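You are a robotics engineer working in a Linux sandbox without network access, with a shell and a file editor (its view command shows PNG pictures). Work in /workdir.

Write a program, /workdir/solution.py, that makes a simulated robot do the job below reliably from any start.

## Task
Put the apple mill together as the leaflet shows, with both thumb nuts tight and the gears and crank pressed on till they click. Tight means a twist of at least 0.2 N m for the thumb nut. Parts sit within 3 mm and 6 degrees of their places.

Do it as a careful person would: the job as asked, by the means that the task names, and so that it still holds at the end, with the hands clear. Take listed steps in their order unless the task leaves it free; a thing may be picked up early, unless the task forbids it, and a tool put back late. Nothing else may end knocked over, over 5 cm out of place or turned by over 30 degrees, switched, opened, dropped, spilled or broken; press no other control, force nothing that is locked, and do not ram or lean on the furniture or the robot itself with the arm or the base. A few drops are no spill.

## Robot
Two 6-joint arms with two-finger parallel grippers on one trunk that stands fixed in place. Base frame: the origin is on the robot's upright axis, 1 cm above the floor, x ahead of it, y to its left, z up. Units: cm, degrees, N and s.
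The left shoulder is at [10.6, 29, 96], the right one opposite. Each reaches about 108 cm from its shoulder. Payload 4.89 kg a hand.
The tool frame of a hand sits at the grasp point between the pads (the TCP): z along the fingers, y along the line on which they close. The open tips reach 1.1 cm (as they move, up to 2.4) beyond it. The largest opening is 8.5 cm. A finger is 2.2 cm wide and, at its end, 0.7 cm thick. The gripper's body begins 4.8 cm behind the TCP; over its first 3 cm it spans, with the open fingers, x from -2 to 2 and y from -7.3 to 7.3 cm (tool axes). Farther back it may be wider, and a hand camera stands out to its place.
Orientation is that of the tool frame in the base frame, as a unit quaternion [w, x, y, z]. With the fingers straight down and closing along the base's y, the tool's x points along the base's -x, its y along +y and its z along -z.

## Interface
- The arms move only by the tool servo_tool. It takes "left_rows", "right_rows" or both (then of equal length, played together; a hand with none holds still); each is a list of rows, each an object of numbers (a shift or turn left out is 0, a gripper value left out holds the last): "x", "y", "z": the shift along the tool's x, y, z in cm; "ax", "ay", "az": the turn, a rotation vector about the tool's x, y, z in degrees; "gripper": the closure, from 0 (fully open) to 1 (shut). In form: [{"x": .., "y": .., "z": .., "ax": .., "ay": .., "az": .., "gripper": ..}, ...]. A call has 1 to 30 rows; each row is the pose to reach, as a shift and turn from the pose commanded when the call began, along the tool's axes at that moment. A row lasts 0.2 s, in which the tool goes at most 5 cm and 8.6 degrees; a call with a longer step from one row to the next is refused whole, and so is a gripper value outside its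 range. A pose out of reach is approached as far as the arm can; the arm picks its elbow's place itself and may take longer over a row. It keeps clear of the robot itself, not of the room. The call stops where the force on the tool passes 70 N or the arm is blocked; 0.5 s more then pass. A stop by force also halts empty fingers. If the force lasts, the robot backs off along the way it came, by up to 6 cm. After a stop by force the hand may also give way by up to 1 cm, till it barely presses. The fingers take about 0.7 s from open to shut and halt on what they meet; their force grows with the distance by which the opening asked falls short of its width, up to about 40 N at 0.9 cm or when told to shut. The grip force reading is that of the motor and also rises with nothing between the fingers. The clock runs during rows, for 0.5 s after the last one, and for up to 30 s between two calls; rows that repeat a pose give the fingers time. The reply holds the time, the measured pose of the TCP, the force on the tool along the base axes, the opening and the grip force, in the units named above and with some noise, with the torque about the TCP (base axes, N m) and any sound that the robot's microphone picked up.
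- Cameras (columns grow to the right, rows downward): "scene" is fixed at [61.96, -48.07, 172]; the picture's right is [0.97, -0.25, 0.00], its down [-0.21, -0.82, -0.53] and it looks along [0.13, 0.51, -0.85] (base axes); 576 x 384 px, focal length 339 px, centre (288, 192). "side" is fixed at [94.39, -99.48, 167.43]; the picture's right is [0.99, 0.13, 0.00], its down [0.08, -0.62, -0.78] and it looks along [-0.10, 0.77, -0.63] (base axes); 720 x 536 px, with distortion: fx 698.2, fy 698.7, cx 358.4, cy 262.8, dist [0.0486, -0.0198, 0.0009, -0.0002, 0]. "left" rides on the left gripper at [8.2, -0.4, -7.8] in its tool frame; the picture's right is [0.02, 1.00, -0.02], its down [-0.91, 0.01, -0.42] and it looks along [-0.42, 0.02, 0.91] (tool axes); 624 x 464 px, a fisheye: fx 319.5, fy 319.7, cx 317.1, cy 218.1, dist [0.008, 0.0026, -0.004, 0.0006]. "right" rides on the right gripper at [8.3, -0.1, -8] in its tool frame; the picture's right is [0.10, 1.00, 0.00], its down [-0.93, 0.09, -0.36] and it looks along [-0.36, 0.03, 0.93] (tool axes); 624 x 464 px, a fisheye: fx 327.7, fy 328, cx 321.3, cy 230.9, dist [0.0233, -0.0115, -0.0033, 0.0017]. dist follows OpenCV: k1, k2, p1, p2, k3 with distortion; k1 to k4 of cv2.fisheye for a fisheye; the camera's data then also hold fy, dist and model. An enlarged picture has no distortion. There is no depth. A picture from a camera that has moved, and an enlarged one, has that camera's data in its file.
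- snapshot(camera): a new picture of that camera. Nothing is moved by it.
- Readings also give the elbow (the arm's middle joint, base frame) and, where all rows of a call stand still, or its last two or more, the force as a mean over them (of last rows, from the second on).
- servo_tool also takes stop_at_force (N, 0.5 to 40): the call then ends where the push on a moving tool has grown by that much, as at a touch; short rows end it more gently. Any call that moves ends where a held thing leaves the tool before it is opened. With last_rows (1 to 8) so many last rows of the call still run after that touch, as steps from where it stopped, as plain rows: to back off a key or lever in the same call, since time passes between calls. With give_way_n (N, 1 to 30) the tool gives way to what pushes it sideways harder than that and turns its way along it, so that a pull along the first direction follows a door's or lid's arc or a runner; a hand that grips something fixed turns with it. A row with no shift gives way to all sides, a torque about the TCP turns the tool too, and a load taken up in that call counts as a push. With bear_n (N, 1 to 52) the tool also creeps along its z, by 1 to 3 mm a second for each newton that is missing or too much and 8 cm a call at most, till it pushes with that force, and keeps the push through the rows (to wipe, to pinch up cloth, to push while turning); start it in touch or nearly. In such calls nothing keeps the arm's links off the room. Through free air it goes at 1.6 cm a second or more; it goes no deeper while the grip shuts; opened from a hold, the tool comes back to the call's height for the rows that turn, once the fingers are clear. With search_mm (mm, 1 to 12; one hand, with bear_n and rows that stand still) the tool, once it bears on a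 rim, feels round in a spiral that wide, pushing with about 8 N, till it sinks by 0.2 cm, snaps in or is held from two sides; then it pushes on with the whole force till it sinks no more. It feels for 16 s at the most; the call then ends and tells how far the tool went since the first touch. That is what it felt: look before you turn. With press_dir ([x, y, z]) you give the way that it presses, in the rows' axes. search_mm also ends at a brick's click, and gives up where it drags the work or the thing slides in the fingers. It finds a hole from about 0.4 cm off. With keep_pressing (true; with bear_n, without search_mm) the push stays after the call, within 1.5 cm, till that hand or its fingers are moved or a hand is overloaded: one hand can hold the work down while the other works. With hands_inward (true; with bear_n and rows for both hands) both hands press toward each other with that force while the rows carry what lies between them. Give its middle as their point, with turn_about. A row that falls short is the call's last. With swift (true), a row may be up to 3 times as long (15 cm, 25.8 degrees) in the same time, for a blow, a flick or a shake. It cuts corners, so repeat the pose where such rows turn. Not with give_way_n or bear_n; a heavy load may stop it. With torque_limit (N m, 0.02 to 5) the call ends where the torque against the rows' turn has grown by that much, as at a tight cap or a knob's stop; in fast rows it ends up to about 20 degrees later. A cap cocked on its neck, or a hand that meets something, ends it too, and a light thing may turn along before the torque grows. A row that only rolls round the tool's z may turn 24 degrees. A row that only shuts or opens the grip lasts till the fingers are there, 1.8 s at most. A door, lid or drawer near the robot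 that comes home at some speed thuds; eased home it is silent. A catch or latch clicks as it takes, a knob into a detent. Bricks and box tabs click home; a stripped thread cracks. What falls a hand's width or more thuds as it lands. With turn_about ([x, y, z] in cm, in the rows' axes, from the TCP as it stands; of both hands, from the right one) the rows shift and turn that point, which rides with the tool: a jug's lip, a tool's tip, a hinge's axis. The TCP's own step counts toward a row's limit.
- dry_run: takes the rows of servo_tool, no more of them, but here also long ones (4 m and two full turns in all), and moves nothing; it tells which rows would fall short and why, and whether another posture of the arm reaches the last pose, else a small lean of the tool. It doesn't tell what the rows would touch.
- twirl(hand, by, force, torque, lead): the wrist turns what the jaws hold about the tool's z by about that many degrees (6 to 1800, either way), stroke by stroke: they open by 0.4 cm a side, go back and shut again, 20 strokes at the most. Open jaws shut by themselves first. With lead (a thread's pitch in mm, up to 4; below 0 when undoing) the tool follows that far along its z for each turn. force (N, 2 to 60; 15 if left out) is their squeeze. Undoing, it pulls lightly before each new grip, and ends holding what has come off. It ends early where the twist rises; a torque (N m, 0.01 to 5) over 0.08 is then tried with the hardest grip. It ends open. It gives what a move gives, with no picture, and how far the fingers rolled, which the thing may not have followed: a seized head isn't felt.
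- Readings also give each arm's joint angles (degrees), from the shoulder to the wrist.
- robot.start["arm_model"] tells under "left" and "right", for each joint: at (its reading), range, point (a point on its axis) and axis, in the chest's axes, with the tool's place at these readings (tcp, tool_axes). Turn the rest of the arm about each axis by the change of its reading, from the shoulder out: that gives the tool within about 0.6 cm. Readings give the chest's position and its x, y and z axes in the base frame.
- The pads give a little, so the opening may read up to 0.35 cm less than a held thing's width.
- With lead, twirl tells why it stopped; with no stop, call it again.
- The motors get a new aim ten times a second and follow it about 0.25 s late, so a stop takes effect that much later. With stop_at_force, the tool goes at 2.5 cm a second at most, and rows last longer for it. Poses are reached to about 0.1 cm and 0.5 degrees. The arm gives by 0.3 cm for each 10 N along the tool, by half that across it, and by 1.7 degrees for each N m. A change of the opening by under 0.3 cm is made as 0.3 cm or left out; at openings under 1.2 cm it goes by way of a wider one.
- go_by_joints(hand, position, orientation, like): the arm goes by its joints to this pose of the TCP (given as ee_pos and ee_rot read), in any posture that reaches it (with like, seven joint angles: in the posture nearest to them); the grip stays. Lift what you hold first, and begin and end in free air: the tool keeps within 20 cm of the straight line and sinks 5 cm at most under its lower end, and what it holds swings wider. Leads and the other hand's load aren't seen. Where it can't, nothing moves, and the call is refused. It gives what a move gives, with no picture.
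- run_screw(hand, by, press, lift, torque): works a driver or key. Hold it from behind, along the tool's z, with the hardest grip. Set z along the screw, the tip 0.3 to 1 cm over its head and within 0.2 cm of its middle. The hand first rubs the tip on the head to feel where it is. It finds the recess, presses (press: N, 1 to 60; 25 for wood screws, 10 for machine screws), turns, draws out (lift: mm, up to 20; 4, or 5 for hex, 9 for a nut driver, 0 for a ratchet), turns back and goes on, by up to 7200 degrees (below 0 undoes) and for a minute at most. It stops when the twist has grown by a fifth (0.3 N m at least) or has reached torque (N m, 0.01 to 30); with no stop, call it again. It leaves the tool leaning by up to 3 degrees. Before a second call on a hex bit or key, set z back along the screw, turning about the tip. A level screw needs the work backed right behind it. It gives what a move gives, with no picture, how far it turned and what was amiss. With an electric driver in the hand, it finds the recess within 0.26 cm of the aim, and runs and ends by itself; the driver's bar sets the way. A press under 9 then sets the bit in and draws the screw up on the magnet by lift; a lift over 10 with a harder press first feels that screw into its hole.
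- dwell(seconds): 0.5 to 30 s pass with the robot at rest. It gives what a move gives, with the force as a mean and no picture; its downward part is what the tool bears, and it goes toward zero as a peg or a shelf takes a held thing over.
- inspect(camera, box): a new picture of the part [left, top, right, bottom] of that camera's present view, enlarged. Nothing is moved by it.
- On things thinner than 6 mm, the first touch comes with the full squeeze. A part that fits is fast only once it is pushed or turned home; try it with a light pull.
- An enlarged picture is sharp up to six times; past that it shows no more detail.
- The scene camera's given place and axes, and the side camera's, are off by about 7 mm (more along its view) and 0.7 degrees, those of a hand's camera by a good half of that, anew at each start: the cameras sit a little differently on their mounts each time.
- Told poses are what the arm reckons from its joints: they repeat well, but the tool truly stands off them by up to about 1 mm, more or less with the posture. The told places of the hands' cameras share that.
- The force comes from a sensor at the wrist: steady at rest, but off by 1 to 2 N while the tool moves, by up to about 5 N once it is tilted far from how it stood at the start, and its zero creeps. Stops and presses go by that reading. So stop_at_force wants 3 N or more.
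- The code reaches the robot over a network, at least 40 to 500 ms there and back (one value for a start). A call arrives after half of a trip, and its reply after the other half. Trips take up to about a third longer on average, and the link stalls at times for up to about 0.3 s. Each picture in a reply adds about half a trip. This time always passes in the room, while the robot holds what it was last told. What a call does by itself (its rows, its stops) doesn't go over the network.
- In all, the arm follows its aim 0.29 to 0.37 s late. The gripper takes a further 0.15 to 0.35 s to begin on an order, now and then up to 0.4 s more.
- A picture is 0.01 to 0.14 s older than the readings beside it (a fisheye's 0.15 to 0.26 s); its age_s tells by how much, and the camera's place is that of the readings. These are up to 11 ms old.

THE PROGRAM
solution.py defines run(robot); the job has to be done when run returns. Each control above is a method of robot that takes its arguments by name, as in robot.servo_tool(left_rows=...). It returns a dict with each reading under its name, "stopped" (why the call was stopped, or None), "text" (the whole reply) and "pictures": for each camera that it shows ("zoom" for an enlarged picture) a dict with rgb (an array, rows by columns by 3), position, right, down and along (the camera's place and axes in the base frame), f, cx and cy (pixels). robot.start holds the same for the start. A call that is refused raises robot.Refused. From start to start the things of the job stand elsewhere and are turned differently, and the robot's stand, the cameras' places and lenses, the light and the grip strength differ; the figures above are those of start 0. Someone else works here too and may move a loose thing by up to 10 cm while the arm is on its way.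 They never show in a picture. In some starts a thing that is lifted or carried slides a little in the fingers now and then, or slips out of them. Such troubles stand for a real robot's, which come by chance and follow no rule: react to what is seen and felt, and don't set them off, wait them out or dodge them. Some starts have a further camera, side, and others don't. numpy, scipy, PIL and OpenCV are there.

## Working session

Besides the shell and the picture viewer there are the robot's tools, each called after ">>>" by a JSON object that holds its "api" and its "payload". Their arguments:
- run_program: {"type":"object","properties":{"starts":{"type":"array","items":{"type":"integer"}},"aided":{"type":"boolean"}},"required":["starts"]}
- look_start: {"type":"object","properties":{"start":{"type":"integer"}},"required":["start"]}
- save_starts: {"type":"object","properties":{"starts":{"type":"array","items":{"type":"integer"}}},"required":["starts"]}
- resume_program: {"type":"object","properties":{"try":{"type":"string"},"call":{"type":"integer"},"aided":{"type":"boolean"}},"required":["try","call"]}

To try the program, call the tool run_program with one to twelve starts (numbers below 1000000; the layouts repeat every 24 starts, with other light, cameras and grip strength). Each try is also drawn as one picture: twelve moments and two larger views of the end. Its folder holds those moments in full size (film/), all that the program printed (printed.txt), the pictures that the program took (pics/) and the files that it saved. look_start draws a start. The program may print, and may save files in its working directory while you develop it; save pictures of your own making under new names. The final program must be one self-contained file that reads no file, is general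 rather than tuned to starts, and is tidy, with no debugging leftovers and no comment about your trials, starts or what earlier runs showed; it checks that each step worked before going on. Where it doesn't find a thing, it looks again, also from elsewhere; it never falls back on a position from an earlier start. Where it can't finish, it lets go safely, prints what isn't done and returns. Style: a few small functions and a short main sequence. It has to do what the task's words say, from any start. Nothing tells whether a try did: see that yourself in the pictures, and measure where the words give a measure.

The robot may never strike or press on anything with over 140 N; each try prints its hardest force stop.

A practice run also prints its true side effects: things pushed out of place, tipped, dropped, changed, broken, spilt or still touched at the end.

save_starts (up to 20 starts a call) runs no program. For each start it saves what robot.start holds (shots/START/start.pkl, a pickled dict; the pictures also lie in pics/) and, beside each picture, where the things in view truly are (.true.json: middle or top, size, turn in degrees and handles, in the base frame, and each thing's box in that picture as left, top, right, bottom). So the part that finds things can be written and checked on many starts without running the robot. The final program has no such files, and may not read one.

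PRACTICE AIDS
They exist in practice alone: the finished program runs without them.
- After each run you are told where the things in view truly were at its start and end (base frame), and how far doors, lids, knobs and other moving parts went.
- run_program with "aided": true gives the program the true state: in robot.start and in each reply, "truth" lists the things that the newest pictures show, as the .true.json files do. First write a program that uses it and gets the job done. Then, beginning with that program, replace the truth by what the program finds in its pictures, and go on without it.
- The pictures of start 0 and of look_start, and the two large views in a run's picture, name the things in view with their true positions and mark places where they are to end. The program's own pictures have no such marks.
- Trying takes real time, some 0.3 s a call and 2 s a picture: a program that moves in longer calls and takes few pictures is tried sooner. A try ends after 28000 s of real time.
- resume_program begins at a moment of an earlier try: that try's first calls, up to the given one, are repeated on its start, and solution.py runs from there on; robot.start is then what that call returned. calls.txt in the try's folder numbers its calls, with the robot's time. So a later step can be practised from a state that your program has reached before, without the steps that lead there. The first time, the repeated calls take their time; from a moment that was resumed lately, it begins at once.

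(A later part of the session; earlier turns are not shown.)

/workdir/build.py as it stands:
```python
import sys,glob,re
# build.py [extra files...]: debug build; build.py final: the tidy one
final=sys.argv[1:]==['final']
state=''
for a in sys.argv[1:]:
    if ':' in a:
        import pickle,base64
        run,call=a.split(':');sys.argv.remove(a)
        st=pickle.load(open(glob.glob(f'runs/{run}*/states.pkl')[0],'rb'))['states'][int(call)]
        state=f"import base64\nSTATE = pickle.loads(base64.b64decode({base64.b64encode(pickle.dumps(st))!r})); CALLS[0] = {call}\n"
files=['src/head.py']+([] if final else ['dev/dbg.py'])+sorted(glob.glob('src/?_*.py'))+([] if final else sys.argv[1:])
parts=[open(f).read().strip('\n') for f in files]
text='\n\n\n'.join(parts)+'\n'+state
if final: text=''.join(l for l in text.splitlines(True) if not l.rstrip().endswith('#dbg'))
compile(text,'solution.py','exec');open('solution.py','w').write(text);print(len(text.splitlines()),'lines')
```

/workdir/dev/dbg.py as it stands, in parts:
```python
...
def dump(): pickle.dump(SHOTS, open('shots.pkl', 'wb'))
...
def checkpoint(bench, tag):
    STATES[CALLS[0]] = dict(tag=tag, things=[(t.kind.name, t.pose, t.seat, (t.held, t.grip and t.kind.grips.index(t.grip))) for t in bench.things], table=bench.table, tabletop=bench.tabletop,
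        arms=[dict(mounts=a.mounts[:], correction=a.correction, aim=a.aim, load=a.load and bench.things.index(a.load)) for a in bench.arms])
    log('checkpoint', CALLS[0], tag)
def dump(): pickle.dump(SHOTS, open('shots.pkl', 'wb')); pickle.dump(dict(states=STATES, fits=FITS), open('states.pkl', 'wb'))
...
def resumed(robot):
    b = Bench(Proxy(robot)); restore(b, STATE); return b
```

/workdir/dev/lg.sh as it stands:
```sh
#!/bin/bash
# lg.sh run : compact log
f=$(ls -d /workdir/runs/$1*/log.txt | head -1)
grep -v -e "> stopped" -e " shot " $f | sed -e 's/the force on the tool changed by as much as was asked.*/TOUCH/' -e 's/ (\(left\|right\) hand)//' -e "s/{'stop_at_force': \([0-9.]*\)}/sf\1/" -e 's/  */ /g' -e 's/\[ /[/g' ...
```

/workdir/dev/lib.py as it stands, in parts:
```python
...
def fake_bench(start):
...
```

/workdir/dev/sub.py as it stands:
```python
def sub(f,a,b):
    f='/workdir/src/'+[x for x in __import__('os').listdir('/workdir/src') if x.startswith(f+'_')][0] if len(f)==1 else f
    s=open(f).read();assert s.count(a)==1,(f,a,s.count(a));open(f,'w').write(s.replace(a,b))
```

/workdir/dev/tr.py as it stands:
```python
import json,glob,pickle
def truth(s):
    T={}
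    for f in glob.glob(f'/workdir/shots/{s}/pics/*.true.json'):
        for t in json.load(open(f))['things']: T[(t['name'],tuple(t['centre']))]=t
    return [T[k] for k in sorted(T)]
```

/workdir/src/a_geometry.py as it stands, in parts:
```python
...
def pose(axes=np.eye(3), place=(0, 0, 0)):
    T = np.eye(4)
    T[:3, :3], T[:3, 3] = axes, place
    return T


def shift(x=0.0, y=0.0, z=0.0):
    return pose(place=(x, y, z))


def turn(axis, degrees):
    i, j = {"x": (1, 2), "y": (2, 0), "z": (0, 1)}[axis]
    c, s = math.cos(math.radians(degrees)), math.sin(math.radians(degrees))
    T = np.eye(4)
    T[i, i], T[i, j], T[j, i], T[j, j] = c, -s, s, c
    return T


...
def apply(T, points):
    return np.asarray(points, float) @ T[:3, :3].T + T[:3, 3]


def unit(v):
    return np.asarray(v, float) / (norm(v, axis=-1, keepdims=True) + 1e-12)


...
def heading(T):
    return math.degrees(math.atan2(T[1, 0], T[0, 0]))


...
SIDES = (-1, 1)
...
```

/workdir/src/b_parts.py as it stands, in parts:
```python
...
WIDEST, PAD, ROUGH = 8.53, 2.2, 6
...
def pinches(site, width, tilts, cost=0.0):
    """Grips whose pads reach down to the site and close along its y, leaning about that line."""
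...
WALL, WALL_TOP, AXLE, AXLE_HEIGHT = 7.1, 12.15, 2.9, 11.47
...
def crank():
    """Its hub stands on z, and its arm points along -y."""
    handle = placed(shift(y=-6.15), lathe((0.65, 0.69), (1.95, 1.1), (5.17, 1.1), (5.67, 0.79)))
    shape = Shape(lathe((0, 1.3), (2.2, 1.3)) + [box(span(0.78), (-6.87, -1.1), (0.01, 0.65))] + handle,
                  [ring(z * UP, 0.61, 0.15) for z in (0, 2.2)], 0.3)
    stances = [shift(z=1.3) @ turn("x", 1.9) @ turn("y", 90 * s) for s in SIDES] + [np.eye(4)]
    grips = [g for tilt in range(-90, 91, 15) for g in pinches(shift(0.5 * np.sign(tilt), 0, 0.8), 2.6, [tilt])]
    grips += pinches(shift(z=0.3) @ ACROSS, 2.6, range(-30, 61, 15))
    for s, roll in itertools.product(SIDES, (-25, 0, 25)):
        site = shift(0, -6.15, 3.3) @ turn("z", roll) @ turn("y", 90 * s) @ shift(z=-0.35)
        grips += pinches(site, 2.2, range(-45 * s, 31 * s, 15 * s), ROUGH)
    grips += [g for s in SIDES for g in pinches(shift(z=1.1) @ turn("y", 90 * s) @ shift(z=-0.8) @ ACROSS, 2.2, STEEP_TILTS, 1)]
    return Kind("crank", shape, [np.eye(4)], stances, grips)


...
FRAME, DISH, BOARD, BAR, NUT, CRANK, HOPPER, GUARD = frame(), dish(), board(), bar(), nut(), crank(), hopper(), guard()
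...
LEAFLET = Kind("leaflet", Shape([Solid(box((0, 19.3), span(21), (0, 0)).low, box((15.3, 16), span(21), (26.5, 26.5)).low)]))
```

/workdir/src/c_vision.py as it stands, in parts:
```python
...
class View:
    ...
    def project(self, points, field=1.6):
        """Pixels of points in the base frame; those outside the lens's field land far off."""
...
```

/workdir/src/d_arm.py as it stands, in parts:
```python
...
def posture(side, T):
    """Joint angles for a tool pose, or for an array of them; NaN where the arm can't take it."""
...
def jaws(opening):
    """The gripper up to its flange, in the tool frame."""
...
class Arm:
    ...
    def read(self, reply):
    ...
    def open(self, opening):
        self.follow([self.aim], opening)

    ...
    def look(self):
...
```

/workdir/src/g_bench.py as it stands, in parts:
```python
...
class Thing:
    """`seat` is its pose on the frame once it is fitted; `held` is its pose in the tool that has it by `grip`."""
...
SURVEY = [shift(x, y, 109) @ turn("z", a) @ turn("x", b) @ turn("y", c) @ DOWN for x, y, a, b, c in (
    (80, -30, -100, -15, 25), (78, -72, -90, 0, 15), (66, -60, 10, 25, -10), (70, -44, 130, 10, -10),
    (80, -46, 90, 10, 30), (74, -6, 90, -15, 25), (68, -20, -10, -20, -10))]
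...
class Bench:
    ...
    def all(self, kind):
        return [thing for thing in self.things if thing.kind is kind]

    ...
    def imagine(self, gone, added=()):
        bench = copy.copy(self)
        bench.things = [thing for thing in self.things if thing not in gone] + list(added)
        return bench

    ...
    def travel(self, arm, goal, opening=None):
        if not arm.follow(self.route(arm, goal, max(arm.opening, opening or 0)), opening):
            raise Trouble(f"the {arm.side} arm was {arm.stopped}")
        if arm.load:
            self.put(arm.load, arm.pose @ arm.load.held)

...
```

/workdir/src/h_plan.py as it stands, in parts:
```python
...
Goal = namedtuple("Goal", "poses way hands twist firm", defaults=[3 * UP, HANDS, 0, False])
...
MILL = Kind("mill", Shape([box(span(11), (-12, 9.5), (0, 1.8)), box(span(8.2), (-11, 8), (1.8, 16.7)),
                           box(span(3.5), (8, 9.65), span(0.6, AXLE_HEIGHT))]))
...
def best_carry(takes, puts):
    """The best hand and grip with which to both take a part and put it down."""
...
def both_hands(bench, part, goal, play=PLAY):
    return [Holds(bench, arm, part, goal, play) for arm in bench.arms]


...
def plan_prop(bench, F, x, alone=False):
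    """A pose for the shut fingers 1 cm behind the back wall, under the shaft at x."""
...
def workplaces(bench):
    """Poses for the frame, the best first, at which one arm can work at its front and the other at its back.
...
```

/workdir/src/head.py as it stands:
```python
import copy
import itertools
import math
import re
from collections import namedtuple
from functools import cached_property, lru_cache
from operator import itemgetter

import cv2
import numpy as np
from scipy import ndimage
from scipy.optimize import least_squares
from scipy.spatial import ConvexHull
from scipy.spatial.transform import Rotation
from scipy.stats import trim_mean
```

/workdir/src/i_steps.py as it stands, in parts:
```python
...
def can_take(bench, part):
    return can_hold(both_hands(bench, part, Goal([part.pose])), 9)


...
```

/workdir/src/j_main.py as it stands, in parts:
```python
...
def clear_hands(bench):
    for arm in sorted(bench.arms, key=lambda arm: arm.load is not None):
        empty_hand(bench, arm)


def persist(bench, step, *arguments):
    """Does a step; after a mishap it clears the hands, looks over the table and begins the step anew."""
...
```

```bash
cd /workdir && cat > /tmp/t1.py <<'EOF'
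exec(open('/workdir/dev/lib.py').read())
log=lambda *a:0
bench=fake_bench(0)
part=bench.all(CRANK)[0]
print(part.pose,bench.table)
arm=bench.arms[1]
for i,g in enumerate(CRANK.grips):
    T=part.pose@g.pose
    if T[2,2]<-0.3 and i%2==0: print(i,g.cost,g.width,T[:3,3],T[:3,2],'elbow',posture('right',T)[2].round(),'tip',(apply(T,jaws(round(g.width+1.6,1)).corners)[:,2].min()-bench.table).round(2),(apply(T,jaws(round(g.width,1)).corners)[:,2].min()-bench.table).round(2))
print([t for t in truth(0) if 'crank' in t['name']])
EOF
python3 /tmp/t1.py; cat dev/gripcheck.py
```

```text
[[ -0.03   0.8    0.6  109.97]
 [  0.02  -0.6    0.8  -30.45]
 [  1.     0.03   0.    74.3 ]
 [  0.     0.     0.     1.  ]] 73.0
16 0.0 2.6 [112.02 -27.67  75.43] [-0.51 -0.7  -0.5 ] elbow nan tip 0.25 0.19
18 0.0 2.6 [111.92 -27.79  75.74] [-0.41 -0.58 -0.71] elbow nan tip 0.27 0.18
20 0.0 2.6 [111.71 -28.05  75.99] [-0.28 -0.42 -0.87] elbow nan tip 0.39 0.27
22 0.0 2.6 [111.42 -28.43  76.14] [-0.13 -0.23 -0.97] elbow nan tip 0.57 0.43
24 0.0 2.6 [111.06 -28.9   76.14] [ 0.03 -0.02 -1.  ] elbow nan tip 0.78 0.63
76 6 2.2 [106.84 -22.76  76.03] [-0.17 -0.76 -0.63] elbow nan tip -0.33 -0.05
78 6 2.2 [106.59 -22.97  76.18] [ 0.01 -0.64 -0.77] elbow nan tip -0.31 -0.05
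80 6 2.2 [106.4  -23.24  76.16] [ 0.19 -0.47 -0.86] elbow nan tip -0.29 -0.05
82 6 2.2 [106.28 -23.54  75.98] [ 0.36 -0.27 -0.89] elbow nan tip -0.29 -0.05
84 6 2.2 [106.02 -23.74  76.16] [ 0.5  -0.06 -0.86] elbow 20.0 tip -0.29 -0.05
86 6 2.2 [105.82 -24.    76.18] [ 0.61  0.16 -0.77] elbow 36.0 tip -0.31 -0.05
88 6 2.2 [107.57 -23.31  76.26] [-0.41 -0.58 -0.71] elbow nan tip 0.76 0.68
90 6 2.2 [107.37 -23.56  76.43] [-0.28 -0.42 -0.87] elbow nan tip 0.78 0.68
92 6 2.2 [107.17 -23.83  76.41] [-0.13 -0.23 -0.97] elbow nan tip 0.79 0.68
94 6 2.2 [106.99 -24.08  76.21] [ 0.03 -0.02 -1.  ] elbow nan tip 0.8 0.68
96 6 2.2 [106.8  -24.32  76.41] [ 0.18  0.19 -0.97] elbow nan tip 0.79 0.68
98 6 2.2 [106.6  -24.59  76.43] [ 0.32  0.38 -0.87] elbow nan tip 0.78 0.68
100 6 2.2 [108.3  -23.86  76.09] [-0.65 -0.4  -0.65] elbow nan tip -0.17 0.05
102 6 2.2 [108.16 -24.15  76.24] [-0.57 -0.19 -0.8 ] elbow nan tip -0.15 0.05
104 6 2.2 [107.96 -24.42  76.22] [-0.46  0.02 -0.89] elbow nan tip -0.14 0.05
106 6 2.2 [107.71 -24.62  76.04] [-0.31  0.24 -0.92] elbow nan tip -0.14 0.05
108 6 2.2 [107.58 -24.91  76.22] [-0.15  0.43 -0.89] elbow nan tip -0.14 0.05
110 6 2.2 [107.39 -25.18  76.24] [ 0.03  0.6  -0.8 ] elbow nan tip -0.15 0.05
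138 1 2.2 [109.62 -28.82  75.64] [ 0.7  -0.53 -0.47] elbow nan tip 0.58 0.51
140 1 2.2 [109.74 -28.91  75.89] [ 0.63 -0.47 -0.62] elbow nan tip 0.59 0.5
142 1 2.2 [109.9  -29.02  76.06] [ 0.53 -0.4  -0.74] elbow nan tip 0.6 0.5
144 1 2.2 [110.07 -29.15  76.16] [ 0.42 -0.32 -0.85] elbow nan tip 0.61 0.49
146 1 2.2 [110.25 -29.29  76.17] [ 0.3  -0.22 -0.93] elbow nan tip 0.61 0.48
148 1 2.2 [110.42 -29.42  76.11] [ 0.16 -0.12 -0.98] elbow nan tip 0.61 0.47
150 1 2.2 [110.59 -29.54  75.96] [ 0.03 -0.02 -1.  ] elbow nan tip 0.6 0.46
152 1 2.2 [110.74 -29.66  76.12] [-0.11  0.08 -0.99] elbow nan tip 0.67 0.53
154 1 2.2 [110.92 -29.79  76.2 ] [-0.25  0.19 -0.95] elbow nan tip 0.65 0.52
156 1 2.2 [111.1  -29.93  76.2 ] [-0.38  0.28 -0.88] elbow nan tip 0.64 0.51
158 1 2.2 [111.27 -30.06  76.12] [-0.49  0.37 -0.79] elbow nan tip 0.61 0.5
160 1 2.2 [111.43 -30.18  75.96] [-0.59  0.45 -0.67] elbow nan tip 0.59 0.5
162 1 2.2 [111.56 -30.28  75.72] [-0.68  0.51 -0.53] elbow nan tip 0.56 0.49
[{'name': 'crank', 'centre': [109.3, -26.4, 74.2], 'size': [2.6, 8.6, 5.7], 'yaw': -127.0, 'tilt': 90, 'foot_top_z': [72.8, 75.7], 'box': [22, 354, 50, 379]}]
exec(open('/workdir/dev/lib.py').read())
for k in kinds().values():
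    bad=[]
    for g in k.grips[::2]:
        J=jaws(round(g.width+.6,1));d=min(gap(J,g.pose@shift(z=-z),k.shape,np.eye(4)) for z in(0,1,2,4))
        tip=tip_reach(g.width);P=np.mgrid[-1.05:1.1:.1,0:1,tip-3.7:tip:.1].reshape(3,-1).T
        area=[round(float((k.shape.distance(apply(g.pose,P+(0,s*g.width/2,0)))<.12).sum()*.01),1) for s in SIDES]
        if d<.15 or min(area)<.5: bad.append((g.pose[:3,2].round(1).tolist(),round(float(d),2),area))
    if k.grips: print(k.name,len(k.grips),bad)
```

```bash
cd /workdir && cat > /tmp/e.py <<'EOF'
exec(open('dev/sub.py').read())
sub('b','''    for s, roll in itertools.product(SIDES, (-25, 0, 25)):
        site = shift(0, -6.15, 3.3) @ turn("z", roll) @ turn("y", 90 * s) @ shift(z=-0.35)
        grips += pinches(site, 2.2, range(-45 * s, 31 * s, 15 * s), ROUGH)''','''    for s, roll in itertools.product(SIDES, (-15, 0, 15)):
        site = shift(0, -6.15, 3.6) @ turn("z", roll) @ turn("y", 90 * s) @ shift(z=abs(roll) / 75 - 0.5)
        grips += pinches(site, 2.2, range(-45, 46, 15), ROUGH)''')
EOF
python3 /tmp/e.py; python3 dev/gripcheck.py; cat > /tmp/t1.py <<'EOF'
exec(open('/workdir/dev/lib.py').read())
log=lambda *a:0
for s in (0,1):
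    bench=fake_bench(s)
    frame, loose = bench.frame, bench.loose()
    bare, parts = bench.imagine(loose), [thing for thing in bench.things if thing.kind.grips]
    takes = both_hands(bare, frame, Goal([frame.pose]))
    for n,(place, blockers) in zip(range(2 if s==0 else 40),workplaces(bench)):
        then = bench.imagine(parts, [Thing(MILL, place)])
        print(s,place[:2,3],round(heading(place)),[plan_prop(then, place, s * AXLE, alone=True) is None for s in SIDES],[b.kind.name for b in blockers],[(part.kind.name,can_take(bare,part)) for part in parts if part not in [frame, *blockers] and not can_take(then, part)],best_carry(takes, both_hands(bare, frame, Goal([place]))).cost)
EOF
python3 /tmp/t1.py
```

```text
frame 20 []
pulp dish 88 [([0.0, 0.8, -0.6], 0.15, [5.1, 5.1]), ([-0.0, -0.8, -0.6], 0.15, [5.1, 5.1])]
scraper board 22 []
bearing bar 126 [([0.7, -0.3, -0.6], 0.05, [0.5, 0.5]), ([0.5, -0.2, -0.8], 0.1, [0.6, 0.5]), ([-0.5, 0.2, -0.8], 0.1, [0.5, 0.6]), ([-0.7, 0.3, -0.6], 0.05, [0.5, 0.5]), ([0.7, 0.3, -0.6], 0.05, [0.5, 0.5]), ([0.5, 0.2, -0.8], 0.1, [0.5, 0.6]), ([-0.5, -0.2, -0.8], 0.1, [0.6, 0.5]), ([-0.7, -0.3, -0.6], 0.05, [0.5, 0.5]), ([0.7, -0.3, -0.6], 0.05, [0.5, 0.5]), ([0.5, -0.2, -0.8], 0.1, [0.6, 0.5]), ([-0.5, 0.2, -0.8], 0.1, [0.5, 0.6]), ([-0.7, 0.3, -0.6], 0.05, [0.5, 0.5]), ([0.7, 0.3, -0.6], 0.05, [0.5, 0.5]), ([0.5, 0.2, -0.8], 0.1, [0.5, 0.6]), ([-0.5, -0.2, -0.8], 0.1, [0.6, 0.5]), ([-0.7, -0.3, -0.6], 0.05, [0.5, 0.5]), ([0.7, -0.3, -0.6], 0.05, [0.5, 0.5]), ([0.5, -0.2, -0.8], 0.1, [0.6, 0.5]), ([-0.5, 0.2, -0.8], 0.1, [0.5, 0.6]), ([-0.7, 0.3, -0.6], 0.05, [0.5, 0.5]), ([0.7, 0.3, -0.6], 0.05, [0.5, 0.5]), ([0.5, 0.2, -0.8], 0.1, [0.5, 0.6]), ([-0.5, -0.2, -0.8], 0.1, [0.6, 0.5]), ([-0.7, -0.3, -0.6], 0.05, [0.5, 0.5])]
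thumb nut 22 []
crank 176 [([1.0, 0.0, 0.0], 0.15, [1.4, 1.4]), ([-1.0, 0.0, -0.0], 0.15, [1.4, 1.4]), ([0.5, 0.9, 0.0], 0.1, [3.5, 4.0]), ([-0.5, 0.9, -0.0], 0.1, [4.0, 3.5])]
hopper 28 [([0.6, -0.2, -0.7], 0.14, [6.0, 6.5]), ([-0.6, -0.2, -0.7], 0.14, [6.0, 6.5])]
finger guard 66 []
roller 22 []
long roller 22 []
short roller 22 []
small gear 26 []
large gear 26 []
0 [72.  8.] -165 [False, False] ['small gear'] [] 0.0
0 [74.  8.] -165 [False, False] ['small gear'] [] 0.0
1 [ 72. -16.] -15 [False, False] ['crank'] [('small gear', False)] 0.4999999999999998
1 [ 72. -18.] -15 [False, False] ['crank'] [('small gear', False)] 0.4999999999999998
1 [ 74. -18.] 180 [False, False] ['crank'] [('small gear', False)] 2.031184040606603
1 [ 76. -20.] -150 [False, False] ['crank'] [('small gear', False)] 2.031184040606603
1 [ 74. -16.] 0 [False, False] ['crank'] [('small gear', False)] 0.4999999999999998
1 [ 74. -14.] -15 [False, False] ['crank'] [('small gear', False)] 0.4999999999999998
1 [ 76. -20.] -165 [False, False] ['crank'] [('small gear', False)] 2.031184040606603
1 [ 74. -14.] 0 [False, False] ['crank'] [('small gear', False)] 0.4999999999999998
1 [ 74. -16.] 180 [False, False] ['crank'] [('small gear', False)] 2.031184040606603
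1 [ 76. -18.] 180 [False, False] ['crank'] [('small gear', False)] 2.031184040606603
1 [ 76. -22.] -150 [False, False] ['crank'] [('small gear', False)] 2.031184040606603
1 [ 76. -18.] -165 [False, False] ['crank'] [('small gear', False)] 2.031184040606603
1 [ 76. -16.] 0 [False, False] ['crank'] [('small gear', False)] 0.4999999999999998
1 [ 76. -16.] 180 [False, False] ['crank'] [('small gear', False)] 2.031184040606603
1 [ 76. -14.] 0 [False, False] ['crank'] [('small gear', False)] 0.4999999999999998
1 [ 72. -18.] 165 [False, False] ['crank'] [('small gear', False)] 1.4842274271847882
1 [ 78. -20.] -165 [False, False] ['crank'] [('small gear', False)] 2.031184040606603
1 [ 78. -18.] 180 [False, False] ['crank'] [('small gear', False)] 2.031184040606603
1 [ 78. -20.] -150 [False, False] ['crank'] [('small gear', False)] 2.1184302195149947
1 [ 72. -16.] 165 [False, False] ['crank'] [('small gear', False)] 1.3512977413585894
1 [ 78. -18.] -165 [False, False] ['crank'] [('small gear', False)] 2.031184040606603
1 [ 78. -18.] -150 [False, False] ['crank'] [('small gear', False)] 2.325903192217705
1 [ 78. -16.] 0 [False, False] ['crank'] [('small gear', False)] 0.4999999999999998
1 [ 78. -16.] 180 [False, False] ['crank'] [('small gear', False)] 2.031184040606603
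1 [ 76. -18.] 15 [False, False] ['crank'] [('small gear', False)] 0.4999999999999998
1 [ 70. -24.] 165 [False, False] ['crank'] [('small gear', False)] 1.9487713590990712
1 [ 76. -16.] 15 [False, False] ['crank'] [('small gear', False)] 0.4999999999999998
1 [ 78. -14.] 0 [False, False] ['crank'] [('small gear', False)] 0.4999999999999998
1 [ 74. -12.] -15 [False, False] ['crank', 'pulp dish'] [('small gear', False)] 0.4999999999999998
1 [ 76. -14.] -30 [False, False] ['crank', 'pulp dish'] [('small gear', False)] 0.4999999999999998
1 [ 76. -16.] -30 [False, False] ['crank', 'pulp dish'] [('small gear', False)] 0.4999999999999998
1 [ 76. -12.] -30 [False, False] ['crank', 'pulp dish'] [('small gear', False)] 0.4999999999999998
1 [ 78. -16.] 15 [False, False] ['crank'] [('small gear', False)] 0.4999999999999998
1 [ 76. -14.] -15 [False, False] ['crank', 'pulp dish'] [('small gear', False)] 0.4999999999999998
1 [ 76. -12.] -15 [False, False] ['crank', 'pulp dish'] [('small gear', False)] 0.4999999999999998
1 [ 74. -16.] 165 [False, False] ['crank', 'pulp dish'] [('small gear', False)] 1.3859535535303467
1 [ 74. -14.] 165 [False, False] ['crank', 'pulp dish'] [('small gear', False)] 1.2673808792464132
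1 [ 74. -10.] -15 [False, False] ['crank', 'pulp dish', 'thumb nut'] [('small gear', False)] 0.4999999999999998
1 [ 76. -10.] -30 [False, False] ['crank', 'pulp dish'] [('small gear', False)] 0.4999999999999998
1 [ 76. -16.] -165 [False, False] ['crank', 'pulp dish', 'thumb nut'] [('small gear', False)] 2.031184040606603
```

```bash
cd /workdir && cat > /tmp/only_frame.py <<'EOF'
import traceback
def run(robot):
    try:
        bench = Bench(robot)
        persist(bench, stand_frame); clear_hands(bench); checkpoint(bench, 'stood')
    except Exception: log(traceback.format_exc()); print(traceback.format_exc()[-600:])
    dump()
EOF
python3 build.py /tmp/only_frame.py
```

```text
1706 lines
```

>>> {"api": "run_program", "payload": {"starts": [10], "aided": true}}

```text
start 10: the program ran to its end; ended at 206 s after 75 calls; force stops 0; side effects: none; picture: runs/020_start10/film.png
truly, at the start (base frame, cm): mill frame middle [83.5, -8.4, 82.0], turned -92.0 degrees; pulp dish middle [77.2, 11.5, 77.2], turned 23.0 degrees; long roller middle [87.5, -34.4, 78.9], turned -100.0 degrees; short roller middle [90.2, -25.7, 78.9], turned -100.0 degrees; scraper board middle [70.9, 18.7, 79.3], turned -82.0 degrees; bearing bar middle [64.2, -41.8, 75.5], turned -97.0 degrees; scraper board middle [74.2, 26.9, 79.3], turned -84.0 degrees; bearing bar middle [96.7, -53.5, 75.5], turned -76.0 degrees; hopper middle [102.9, 18.9, 79.2], turned 60.0 degrees; finger guard middle [94.6, 41.2, 76.0], turned 36.0 degrees; large gear middle [67.4, -13.9, 76.3], turned -98.0 degrees; small gear middle [71.1, -34.8, 76.3], turned -93.0 degrees; crank middle [80.4, -51.3, 76.1], turned 162.0 degrees; thumb nut middle [64.6, -28.2, 75.9], turned 122.0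 degrees; thumb nut middle [63.5, -2.1, 75.9], turned -32.0 degrees; roller rest middle [89.9, -30.3, 77.0], turned -100.0 degrees
truly, at the end (base frame, cm): mill frame middle [72.1, -8.6, 82.0], turned 180.0 degrees; pulp dish middle [77.2, 11.5, 77.2], turned 23.0 degrees; long roller middle [87.5, -34.4, 78.9], turned -100.0 degrees; short roller middle [90.2, -25.7, 78.9], turned -100.0 degrees; scraper board middle [70.9, 18.7, 79.3], turned -82.0 degrees; bearing bar middle [64.2, -41.8, 75.5], turned -97.0 degrees; scraper board middle [74.2, 26.9, 79.3], turned -84.0 degrees; bearing bar middle [96.7, -53.5, 75.5], turned -76.0 degrees; hopper middle [102.9, 18.9, 79.2], turned 60.0 degrees; finger guard middle [94.6, 41.2, 76.0], turned 36.0 degrees; large gear middle [68.9, 48.0, 76.3], turned -95.0 degrees; small gear middle [71.1, -34.8, 76.3], turned -93.0 degrees; crank middle [80.4, -51.3, 76.1], turned 162.0 degrees; thumb nut middle [64.6, -28.2, 75.9], turned 122.0 degrees; thumb nut middle [84.0, 47.9, 75.9], turned -26.0 degrees
```

```bash
cd /workdir && dev/lg.sh 020 200 | grep -v "^ *[0-9]* #[0-9] \|#1[0-9] \|#2[0-9] "
```

```text
 56 #31 l 12 at [73.98 5.99 108.95] err [-.03 -.03 .03 .05 -.07 .25] F [.9 -.3 -.6] w 8.51 
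 60 #33 l 15 at [68. 19.99 109.03] err [0 . -.03 -.26 -.08 -.06] F [1. -.5 -.5] w 8.51 
 63 calibration 3026 2423 [314 184 242 263 349 492 373 406 344 267 420 389 441 362] [(array([0 , .11, -.41, -.1 , -.01, .27]), array([.02, .01, .02, .01, .01, .01])), (array([.33, -.37, -.01, .29, -.3
 72 found frame .67 [84.81 -8.38 74.95] -92
 73 found hopper .69 [102.94 18.92 74.94] 60
 73 found finger guard .75 [94.61 41.28 74.92] 36
 74 found pulp dish .53 [77.22 11.49 74.94] 23
 76 found roller .62 [89.16 -34.66 78.89] 80
 76 found roller .57 [90.67 -25.78 78.94] 81
 76 roller long roller 0 0 -5
 76 roller long roller 0 180 102
 76 roller short roller 1 0 -7
 76 roller short roller 1 180 51
 76 roller short roller 0 0 13
 76 roller short roller 0 180 46
 76 roller long roller 1 0 -10
 76 roller long roller 1 180 5
 77 found roller rest .65 [89.99 -30.32 74.93] 80
 77 found scraper board .69 [70.92 18.74 74.92] 98
 77 found scraper board .65 [74.19 26.96 74.92] 96
 79 found crank .67 [82.31 -54.98 76.22] 164
 79 found large gear .55 [67.46 -13.89 74.92] 15
 79 found small gear .57 [71.17 -34.82 74.9] -3
 80 found bearing bar .76 [64.19 -41.8 74.92] 83
 80 found bearing bar .68 [96.75 -53.48 74.9] 104
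 80 found thumb nut .76 [63.54 -2.06 74.87] 3
 80 found thumb nut .73 [64.68 -28.18 74.87] -9
 81 found apple crate .5 [123.16 42.46 74.84] 86
 81 checkpoint 34 survey
 82 workplace [72. -10. 74.9] 180 8.0 79.8 ['large gear', 'thumb nut']
 83 plan large gear left .0 direct [69. 48. 74.9] tool z [0 0 -1.] [. . -1.]
 95 #35 l 15 at [67.49 -13.93 87.97] err [-.02 -.05 -.05 .01 -.12 .22] F [.4 .4 .3] w 4.01 
 97 fit large gear .63 379 [.03 .06 -.01 0 -.01 -.02]
 98 #37 l 3 at [67.52 -13.79 83.92] err [-.05 .01 -.01 -.11 -.13 .2] F [.3 .3 -.2] w 4.01 
 100 #38 l 12 sf6 at [67.51 -13.84 78.93] err [-.03 -.03 -.02 .01 -.11 .2] F [-.2 .6 .1] w 4.01 
 102 #39 l 1 at [67.5 -13.84 78.94] err [-.02 -.03 -.03 .01 -.11 .2] F [-.7 .2 -.1] w 2.2 
 104 #40 l 7 sf16 at [67.53 -13.81 81.89] err [-.06 -.01 .02 -.11 -.13 .2] F [-.4 .5 -3.6] w 2.2 
 111 #41 l 28 at [68.97 48.01 81.85] err [.05 .02 .08 .13 .02 .14] F [-.6 .4 -2.8] w 2.2 
 113 fit large gear .52 358 [-.01 .02 -.02 -.08 -.06 .07]
 113 fit large gear .53 356 [. .03 -.03 -.1 -.32 .09]
 116 #43 l 6 sf6 at [68.99 48.01 79.53] err [.03 .01 . .13 .02 .14] F [.5 .5 -2.9] w 2.2 
 118 #44 l 12 sf4 at [68.97 48.01 78.95] err [.04 .02 -.52 .13 .02 .14] F [-.1 .2 -2.5] w 2.2 stopped in row 9: TOUCH
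 119 #45 l 1 at [68.97 48.01 78.96] err [0 0 -.01 . 0 .] F [-.4 .5 -.5] w 3.15 
 120 #46 l 5 at [68.98 47.97 87.95] err [-.01 -.06 . . 0 .] F [.2 .4 -.7] w 3.15 
 122 fit large gear .55 376 [-.06 .02 0 . . .09]
 124 plan thumb nut left .0 direct [84. 48. 74.9] tool z [0 0 -1.] [. . -1.]
 127 #48 l 18 at [63.68 -2.1 86.84] err [-.13 -.04 .05 -.23 -.12 -.23] F [.1 .5 .5] w 4.35 
 128 fit thumb nut .69 104 [.01 .05 -.01 . 0 .6]
 129 #50 l 3 at [63.56 -2.06 82.82] err [-.01 -.05 .06 -.22 -.12 -.09] F [-.4 .3 .] w 4.35 
 131 #51 l 11 sf6 at [63.64 -2.03 77.87] err [-.09 -.02 .01 -.11 -.23 -.09] F [.4 . .5] w 4.35 
 133 #52 l 1 at [63.64 -2.03 77.88] err [-.04 -.02 . -.22 -.2 -.09] F [.1 .2 .3] w 2.89 
 135 #53 l 7 sf16 at [63.66 -2.03 80.87] err [-.06 -.02 .01 -.09 -.2 -.09] F [. -.2 -.9] w 2.89 
 140 #54 l 22 at [83.9 48.07 80.86] err [.18 .09 .06 .03 -.11 .05] F [.8 .2 -.4] w 2.89 
 141 fit thumb nut .73 104 [.05 .03 .02 -.14 .01 0]
 141 fit thumb nut .74 104 [.13 .03 -.03 -.13 -1.17 0]
 143 #56 l 6 sf6 at [84.11 47.94 78.52] err [-.01 -.08 . .03 -.11 .05] F [-.2 .9 -1.2] w 2.89 
 145 #57 l 13 sf4 at [84.06 48.05 77.87] err [.02 .04 -.45 .03 -.11 .05] F [.1 .5 .3] w 2.89 stopped in row 11: TOUCH
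 147 #58 l 1 at [84.09 48. 77.88] err [-.02 -.05 -.01 0 0 .] F [.4 1.2 -.6] w 3.55 
 148 #59 l 5 at [84.1 47.98 86.88] err [-.08 -.07 -.01 0 0 .] F [.3 -.1 -1.1] w 3.55 
 149 fit thumb nut .71 104 [.03 . -.01 . 0 2.]
 149 plan frame right .0 direct [72. -10. 74.9] tool z [. . -1.] [0 . -1.]
 152 #61 l 22 at [40. 67.8 113.03] err [.14 -.14 -.03 -.11 -.04 -.28] F [.2 .2 -.8] w 3.55 
 156 #62 r 29 at [77.58 -8.05 95.84] err [-.09 .11 -.12 .26 .02 -.07] F [-.2 -.6 .] w 3.4 
 158 fit frame .73 1009 [.03 -.01 -.02 .03 0 .02]
 159 #64 r 3 at [77.68 -8.11 91.75] err [-.06 0 -.05 .24 .02 -.05] F [-.3 -.1 .7] w 3.4 
 161 #65 r 12 sf6 at [77.68 -8.12 86.77] err [-.05 . -.07 .24 .02 -.05] F [.5 -.2 .5] w 3.4 
 162 #66 r 1 at [77.7 -8.12 86.77] err [-.04 -.02 -.04 .2 .02 -.05] F [.7 -.4 .] w 1.81 
 165 #67 r 7 sf35 at [77.68 -8.13 89.7] err [-.03 . .03 .12 -.06 -.05] F [.4 -.1 -16.9] w 1.81 
 170 #68 r 19 at [72.06 -2.88 89.73] err [-.01 .02 .02 .11 -.14 -.34] F [.4 .1 -17.2] w 1.81 
 171 fit frame .7 714 [-.04 -.16 -.13 -.72 0 .06]
 171 fit frame .63 732 [-.05 -.09 -.21 -.4 .05 .1]
 173 #70 r 6 sf6 at [72.1 -2.81 87.36] err [-.05 .09 -.01 0 -.25 .] F [. .1 -16.8] w 1.81 
 177 #71 r 12 sf14 at [72.1 -2.81 86.79] err [-.05 .09 -.54 .8 -.14 .23] F [.2 -.8 -15.] w 1.81 stopped in row 12: TOUCH
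 178 #72 r 1 at [72.14 -2.78 86.81] err [-.04 .03 -.02 0 -.11 .] F [. -.2 .3] w 2.56 
 179 #73 r 5 at [72.06 -2.72 95.77] err [.02 -.04 .02 0 . .] F [-.3 .2 -.3] w 2.56 
 181 fit frame .72 1010 [-.08 -.14 .01 -.01 . -.21]
 184 #75 r 30 at [40.11 -68.13 112.87] err [-.17 -.01 .13 .11 -.04 -.33] F [.6 .2 -.3] w 2.56 
 184 checkpoint 75 stood
```

View /workdir/runs/020_start10/film.png

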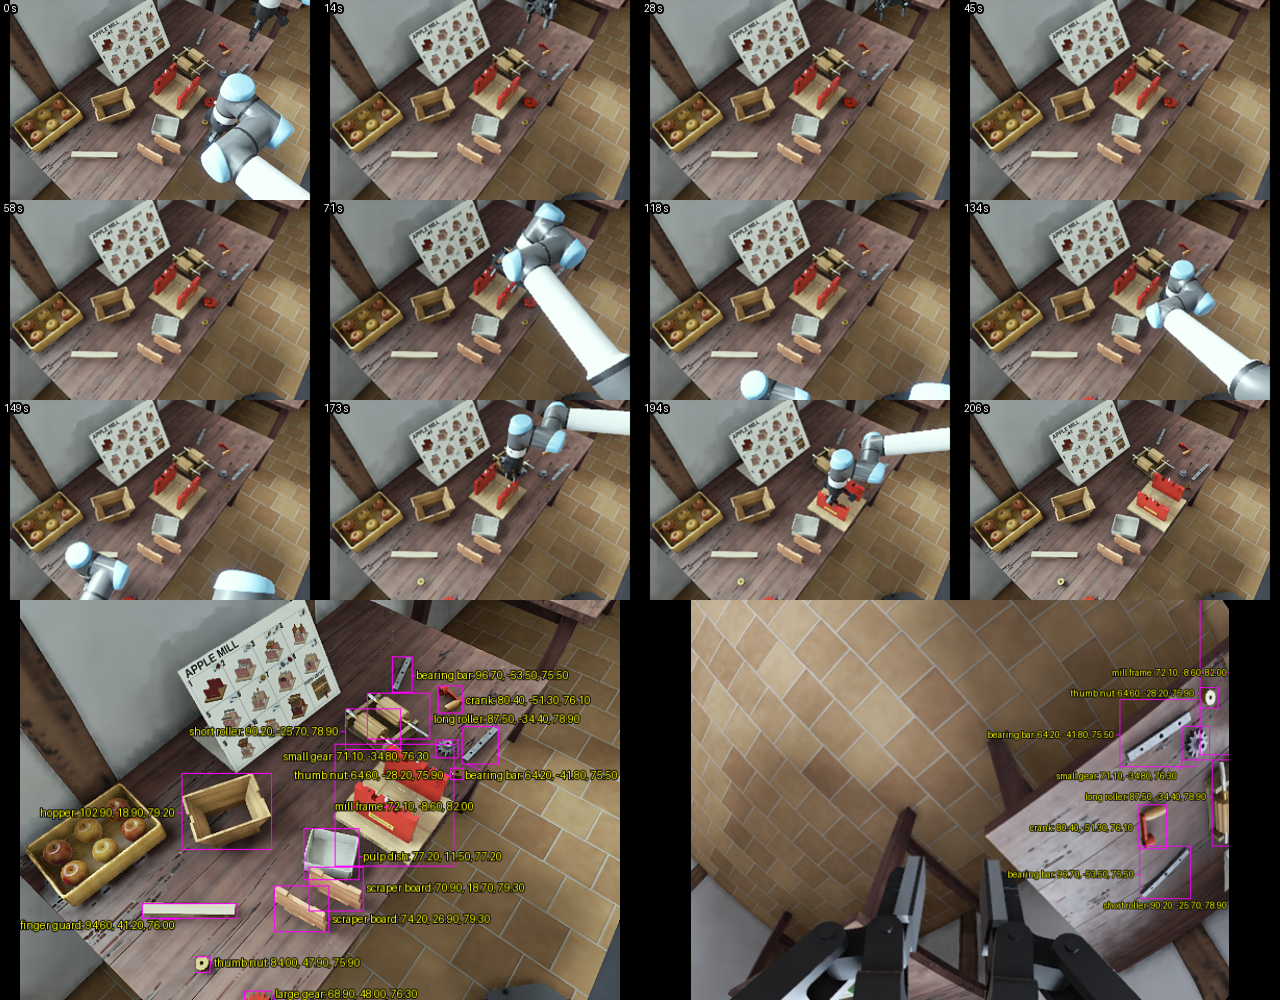

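```bash
cd /workdir && cat > /tmp/leaf.py <<'EOF'
def run(robot):
    b = resumed(robot)
    L = b.all(LEAFLET)[0].pose; arm = b.arms[1]
    best = None
    for T in SURVEY:
        C = T @ arm.mount; d = unit(apply(L, (7.6, 0, 13)) - C[:3, 3]) @ C[:3, 2]
        if best is None or d > best[0]: best = d, T
    b.travel(arm, best[1], 8.5); v = arm.look()
    for k, ys in enumerate(((21, -1), (1, -21))):
        P = v.project(apply(L, [(x, y, z) for x, z in ((0, 0), (15.3, 26.5)) for y in ys]))
        box_ = np.r_[np.clip(P.min(0), 0, v.size), np.clip(P.max(0), 0, v.size)].astype(int).tolist()
        r = robot.inspect(camera='right', box=box_)
        cv2.imwrite(f'leaf{k}.png', np.asarray(r['pictures']['zoom']['rgb'])[..., ::-1])
EOF
python3 build.py /tmp/leaf.py 020:75
```

```text
1714 lines
```

>>> {"api": "resume_program", "payload": {"try": "020_start10", "call": 75, "aided": true}}

```text
start 10: the program ran to its end; ended at 214 s after 7 calls; force stops 0; side effects: none; picture: runs/021_start10/film.png
truly, at the start (base frame, cm): mill frame middle [83.5, -8.4, 82.0], turned -92.0 degrees; pulp dish middle [77.2, 11.5, 77.2], turned 23.0 degrees; long roller middle [87.5, -34.4, 78.9], turned -100.0 degrees; short roller middle [90.2, -25.7, 78.9], turned -100.0 degrees; scraper board middle [70.9, 18.7, 79.3], turned -82.0 degrees; bearing bar middle [64.2, -41.8, 75.5], turned -97.0 degrees; scraper board middle [74.2, 26.9, 79.3], turned -84.0 degrees; bearing bar middle [96.7, -53.5, 75.5], turned -76.0 degrees; hopper middle [102.9, 18.9, 79.2], turned 60.0 degrees; finger guard middle [94.6, 41.2, 76.0], turned 36.0 degrees; large gear middle [67.4, -13.9, 76.3], turned -98.0 degrees; small gear middle [71.1, -34.8, 76.3], turned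 -93.0 degrees; crank middle [80.4, -51.3, 76.1], turned 162.0 degrees; thumb nut middle [64.6, -28.2, 75.9], turned 122.0 degrees; thumb nut middle [63.5, -2.1, 75.9], turned -32.0 degrees; roller rest middle [89.9, -30.3, 77.0], turned -100.0 degrees
truly, at the end (base frame, cm): mill frame middle [72.1, -8.6, 82.0], turned 180.0 degrees; pulp dish middle [77.2, 11.5, 77.2], turned 23.0 degrees; long roller middle [87.5, -34.4, 78.9], turned -100.0 degrees; short roller middle [90.2, -25.7, 78.9], turned -100.0 degrees; scraper board middle [70.9, 18.7, 79.3], turned -82.0 degrees; bearing bar middle [64.2, -41.8, 75.5], turned -97.0 degrees; scraper board middle [74.2, 26.9, 79.3], turned -84.0 degrees; bearing bar middle [96.7, -53.5, 75.5], turned -76.0 degrees; hopper middle [102.9, 18.9, 79.2], turned 60.0 degrees; finger guard middle [94.6, 41.2, 76.0], turned 36.0 degrees; large gear middle [68.9, 48.0, 76.3], turned -95.0 degrees; small gear middle [71.1, -34.8, 76.3], turned -93.0 degrees; crank middle [80.4, -51.3, 76.1], turned 162.0 degrees; thumb nut middle [64.6, -28.2, 75.9], turned 122.0 degrees; thumb nut middle [84.0, 47.9, 75.9], turned -26.0 degrees
```

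```bash
cd /workdir && python3 -c "
import cv2,glob,numpy as np
I=[cv2.imread(f) for f in sorted(glob.glob('runs/021*/leaf?.png'))];print([i.shape for i in I])
h=max(i.shape[0] for i in I);cv2.imwrite('dev/leaflet.png',np.hstack([np.pad(i,((0,h-i.shape[0]),(0,0),(0,0))) for i in I]))"
```

```text
[(624, 624, 3), (624, 624, 3)]
```

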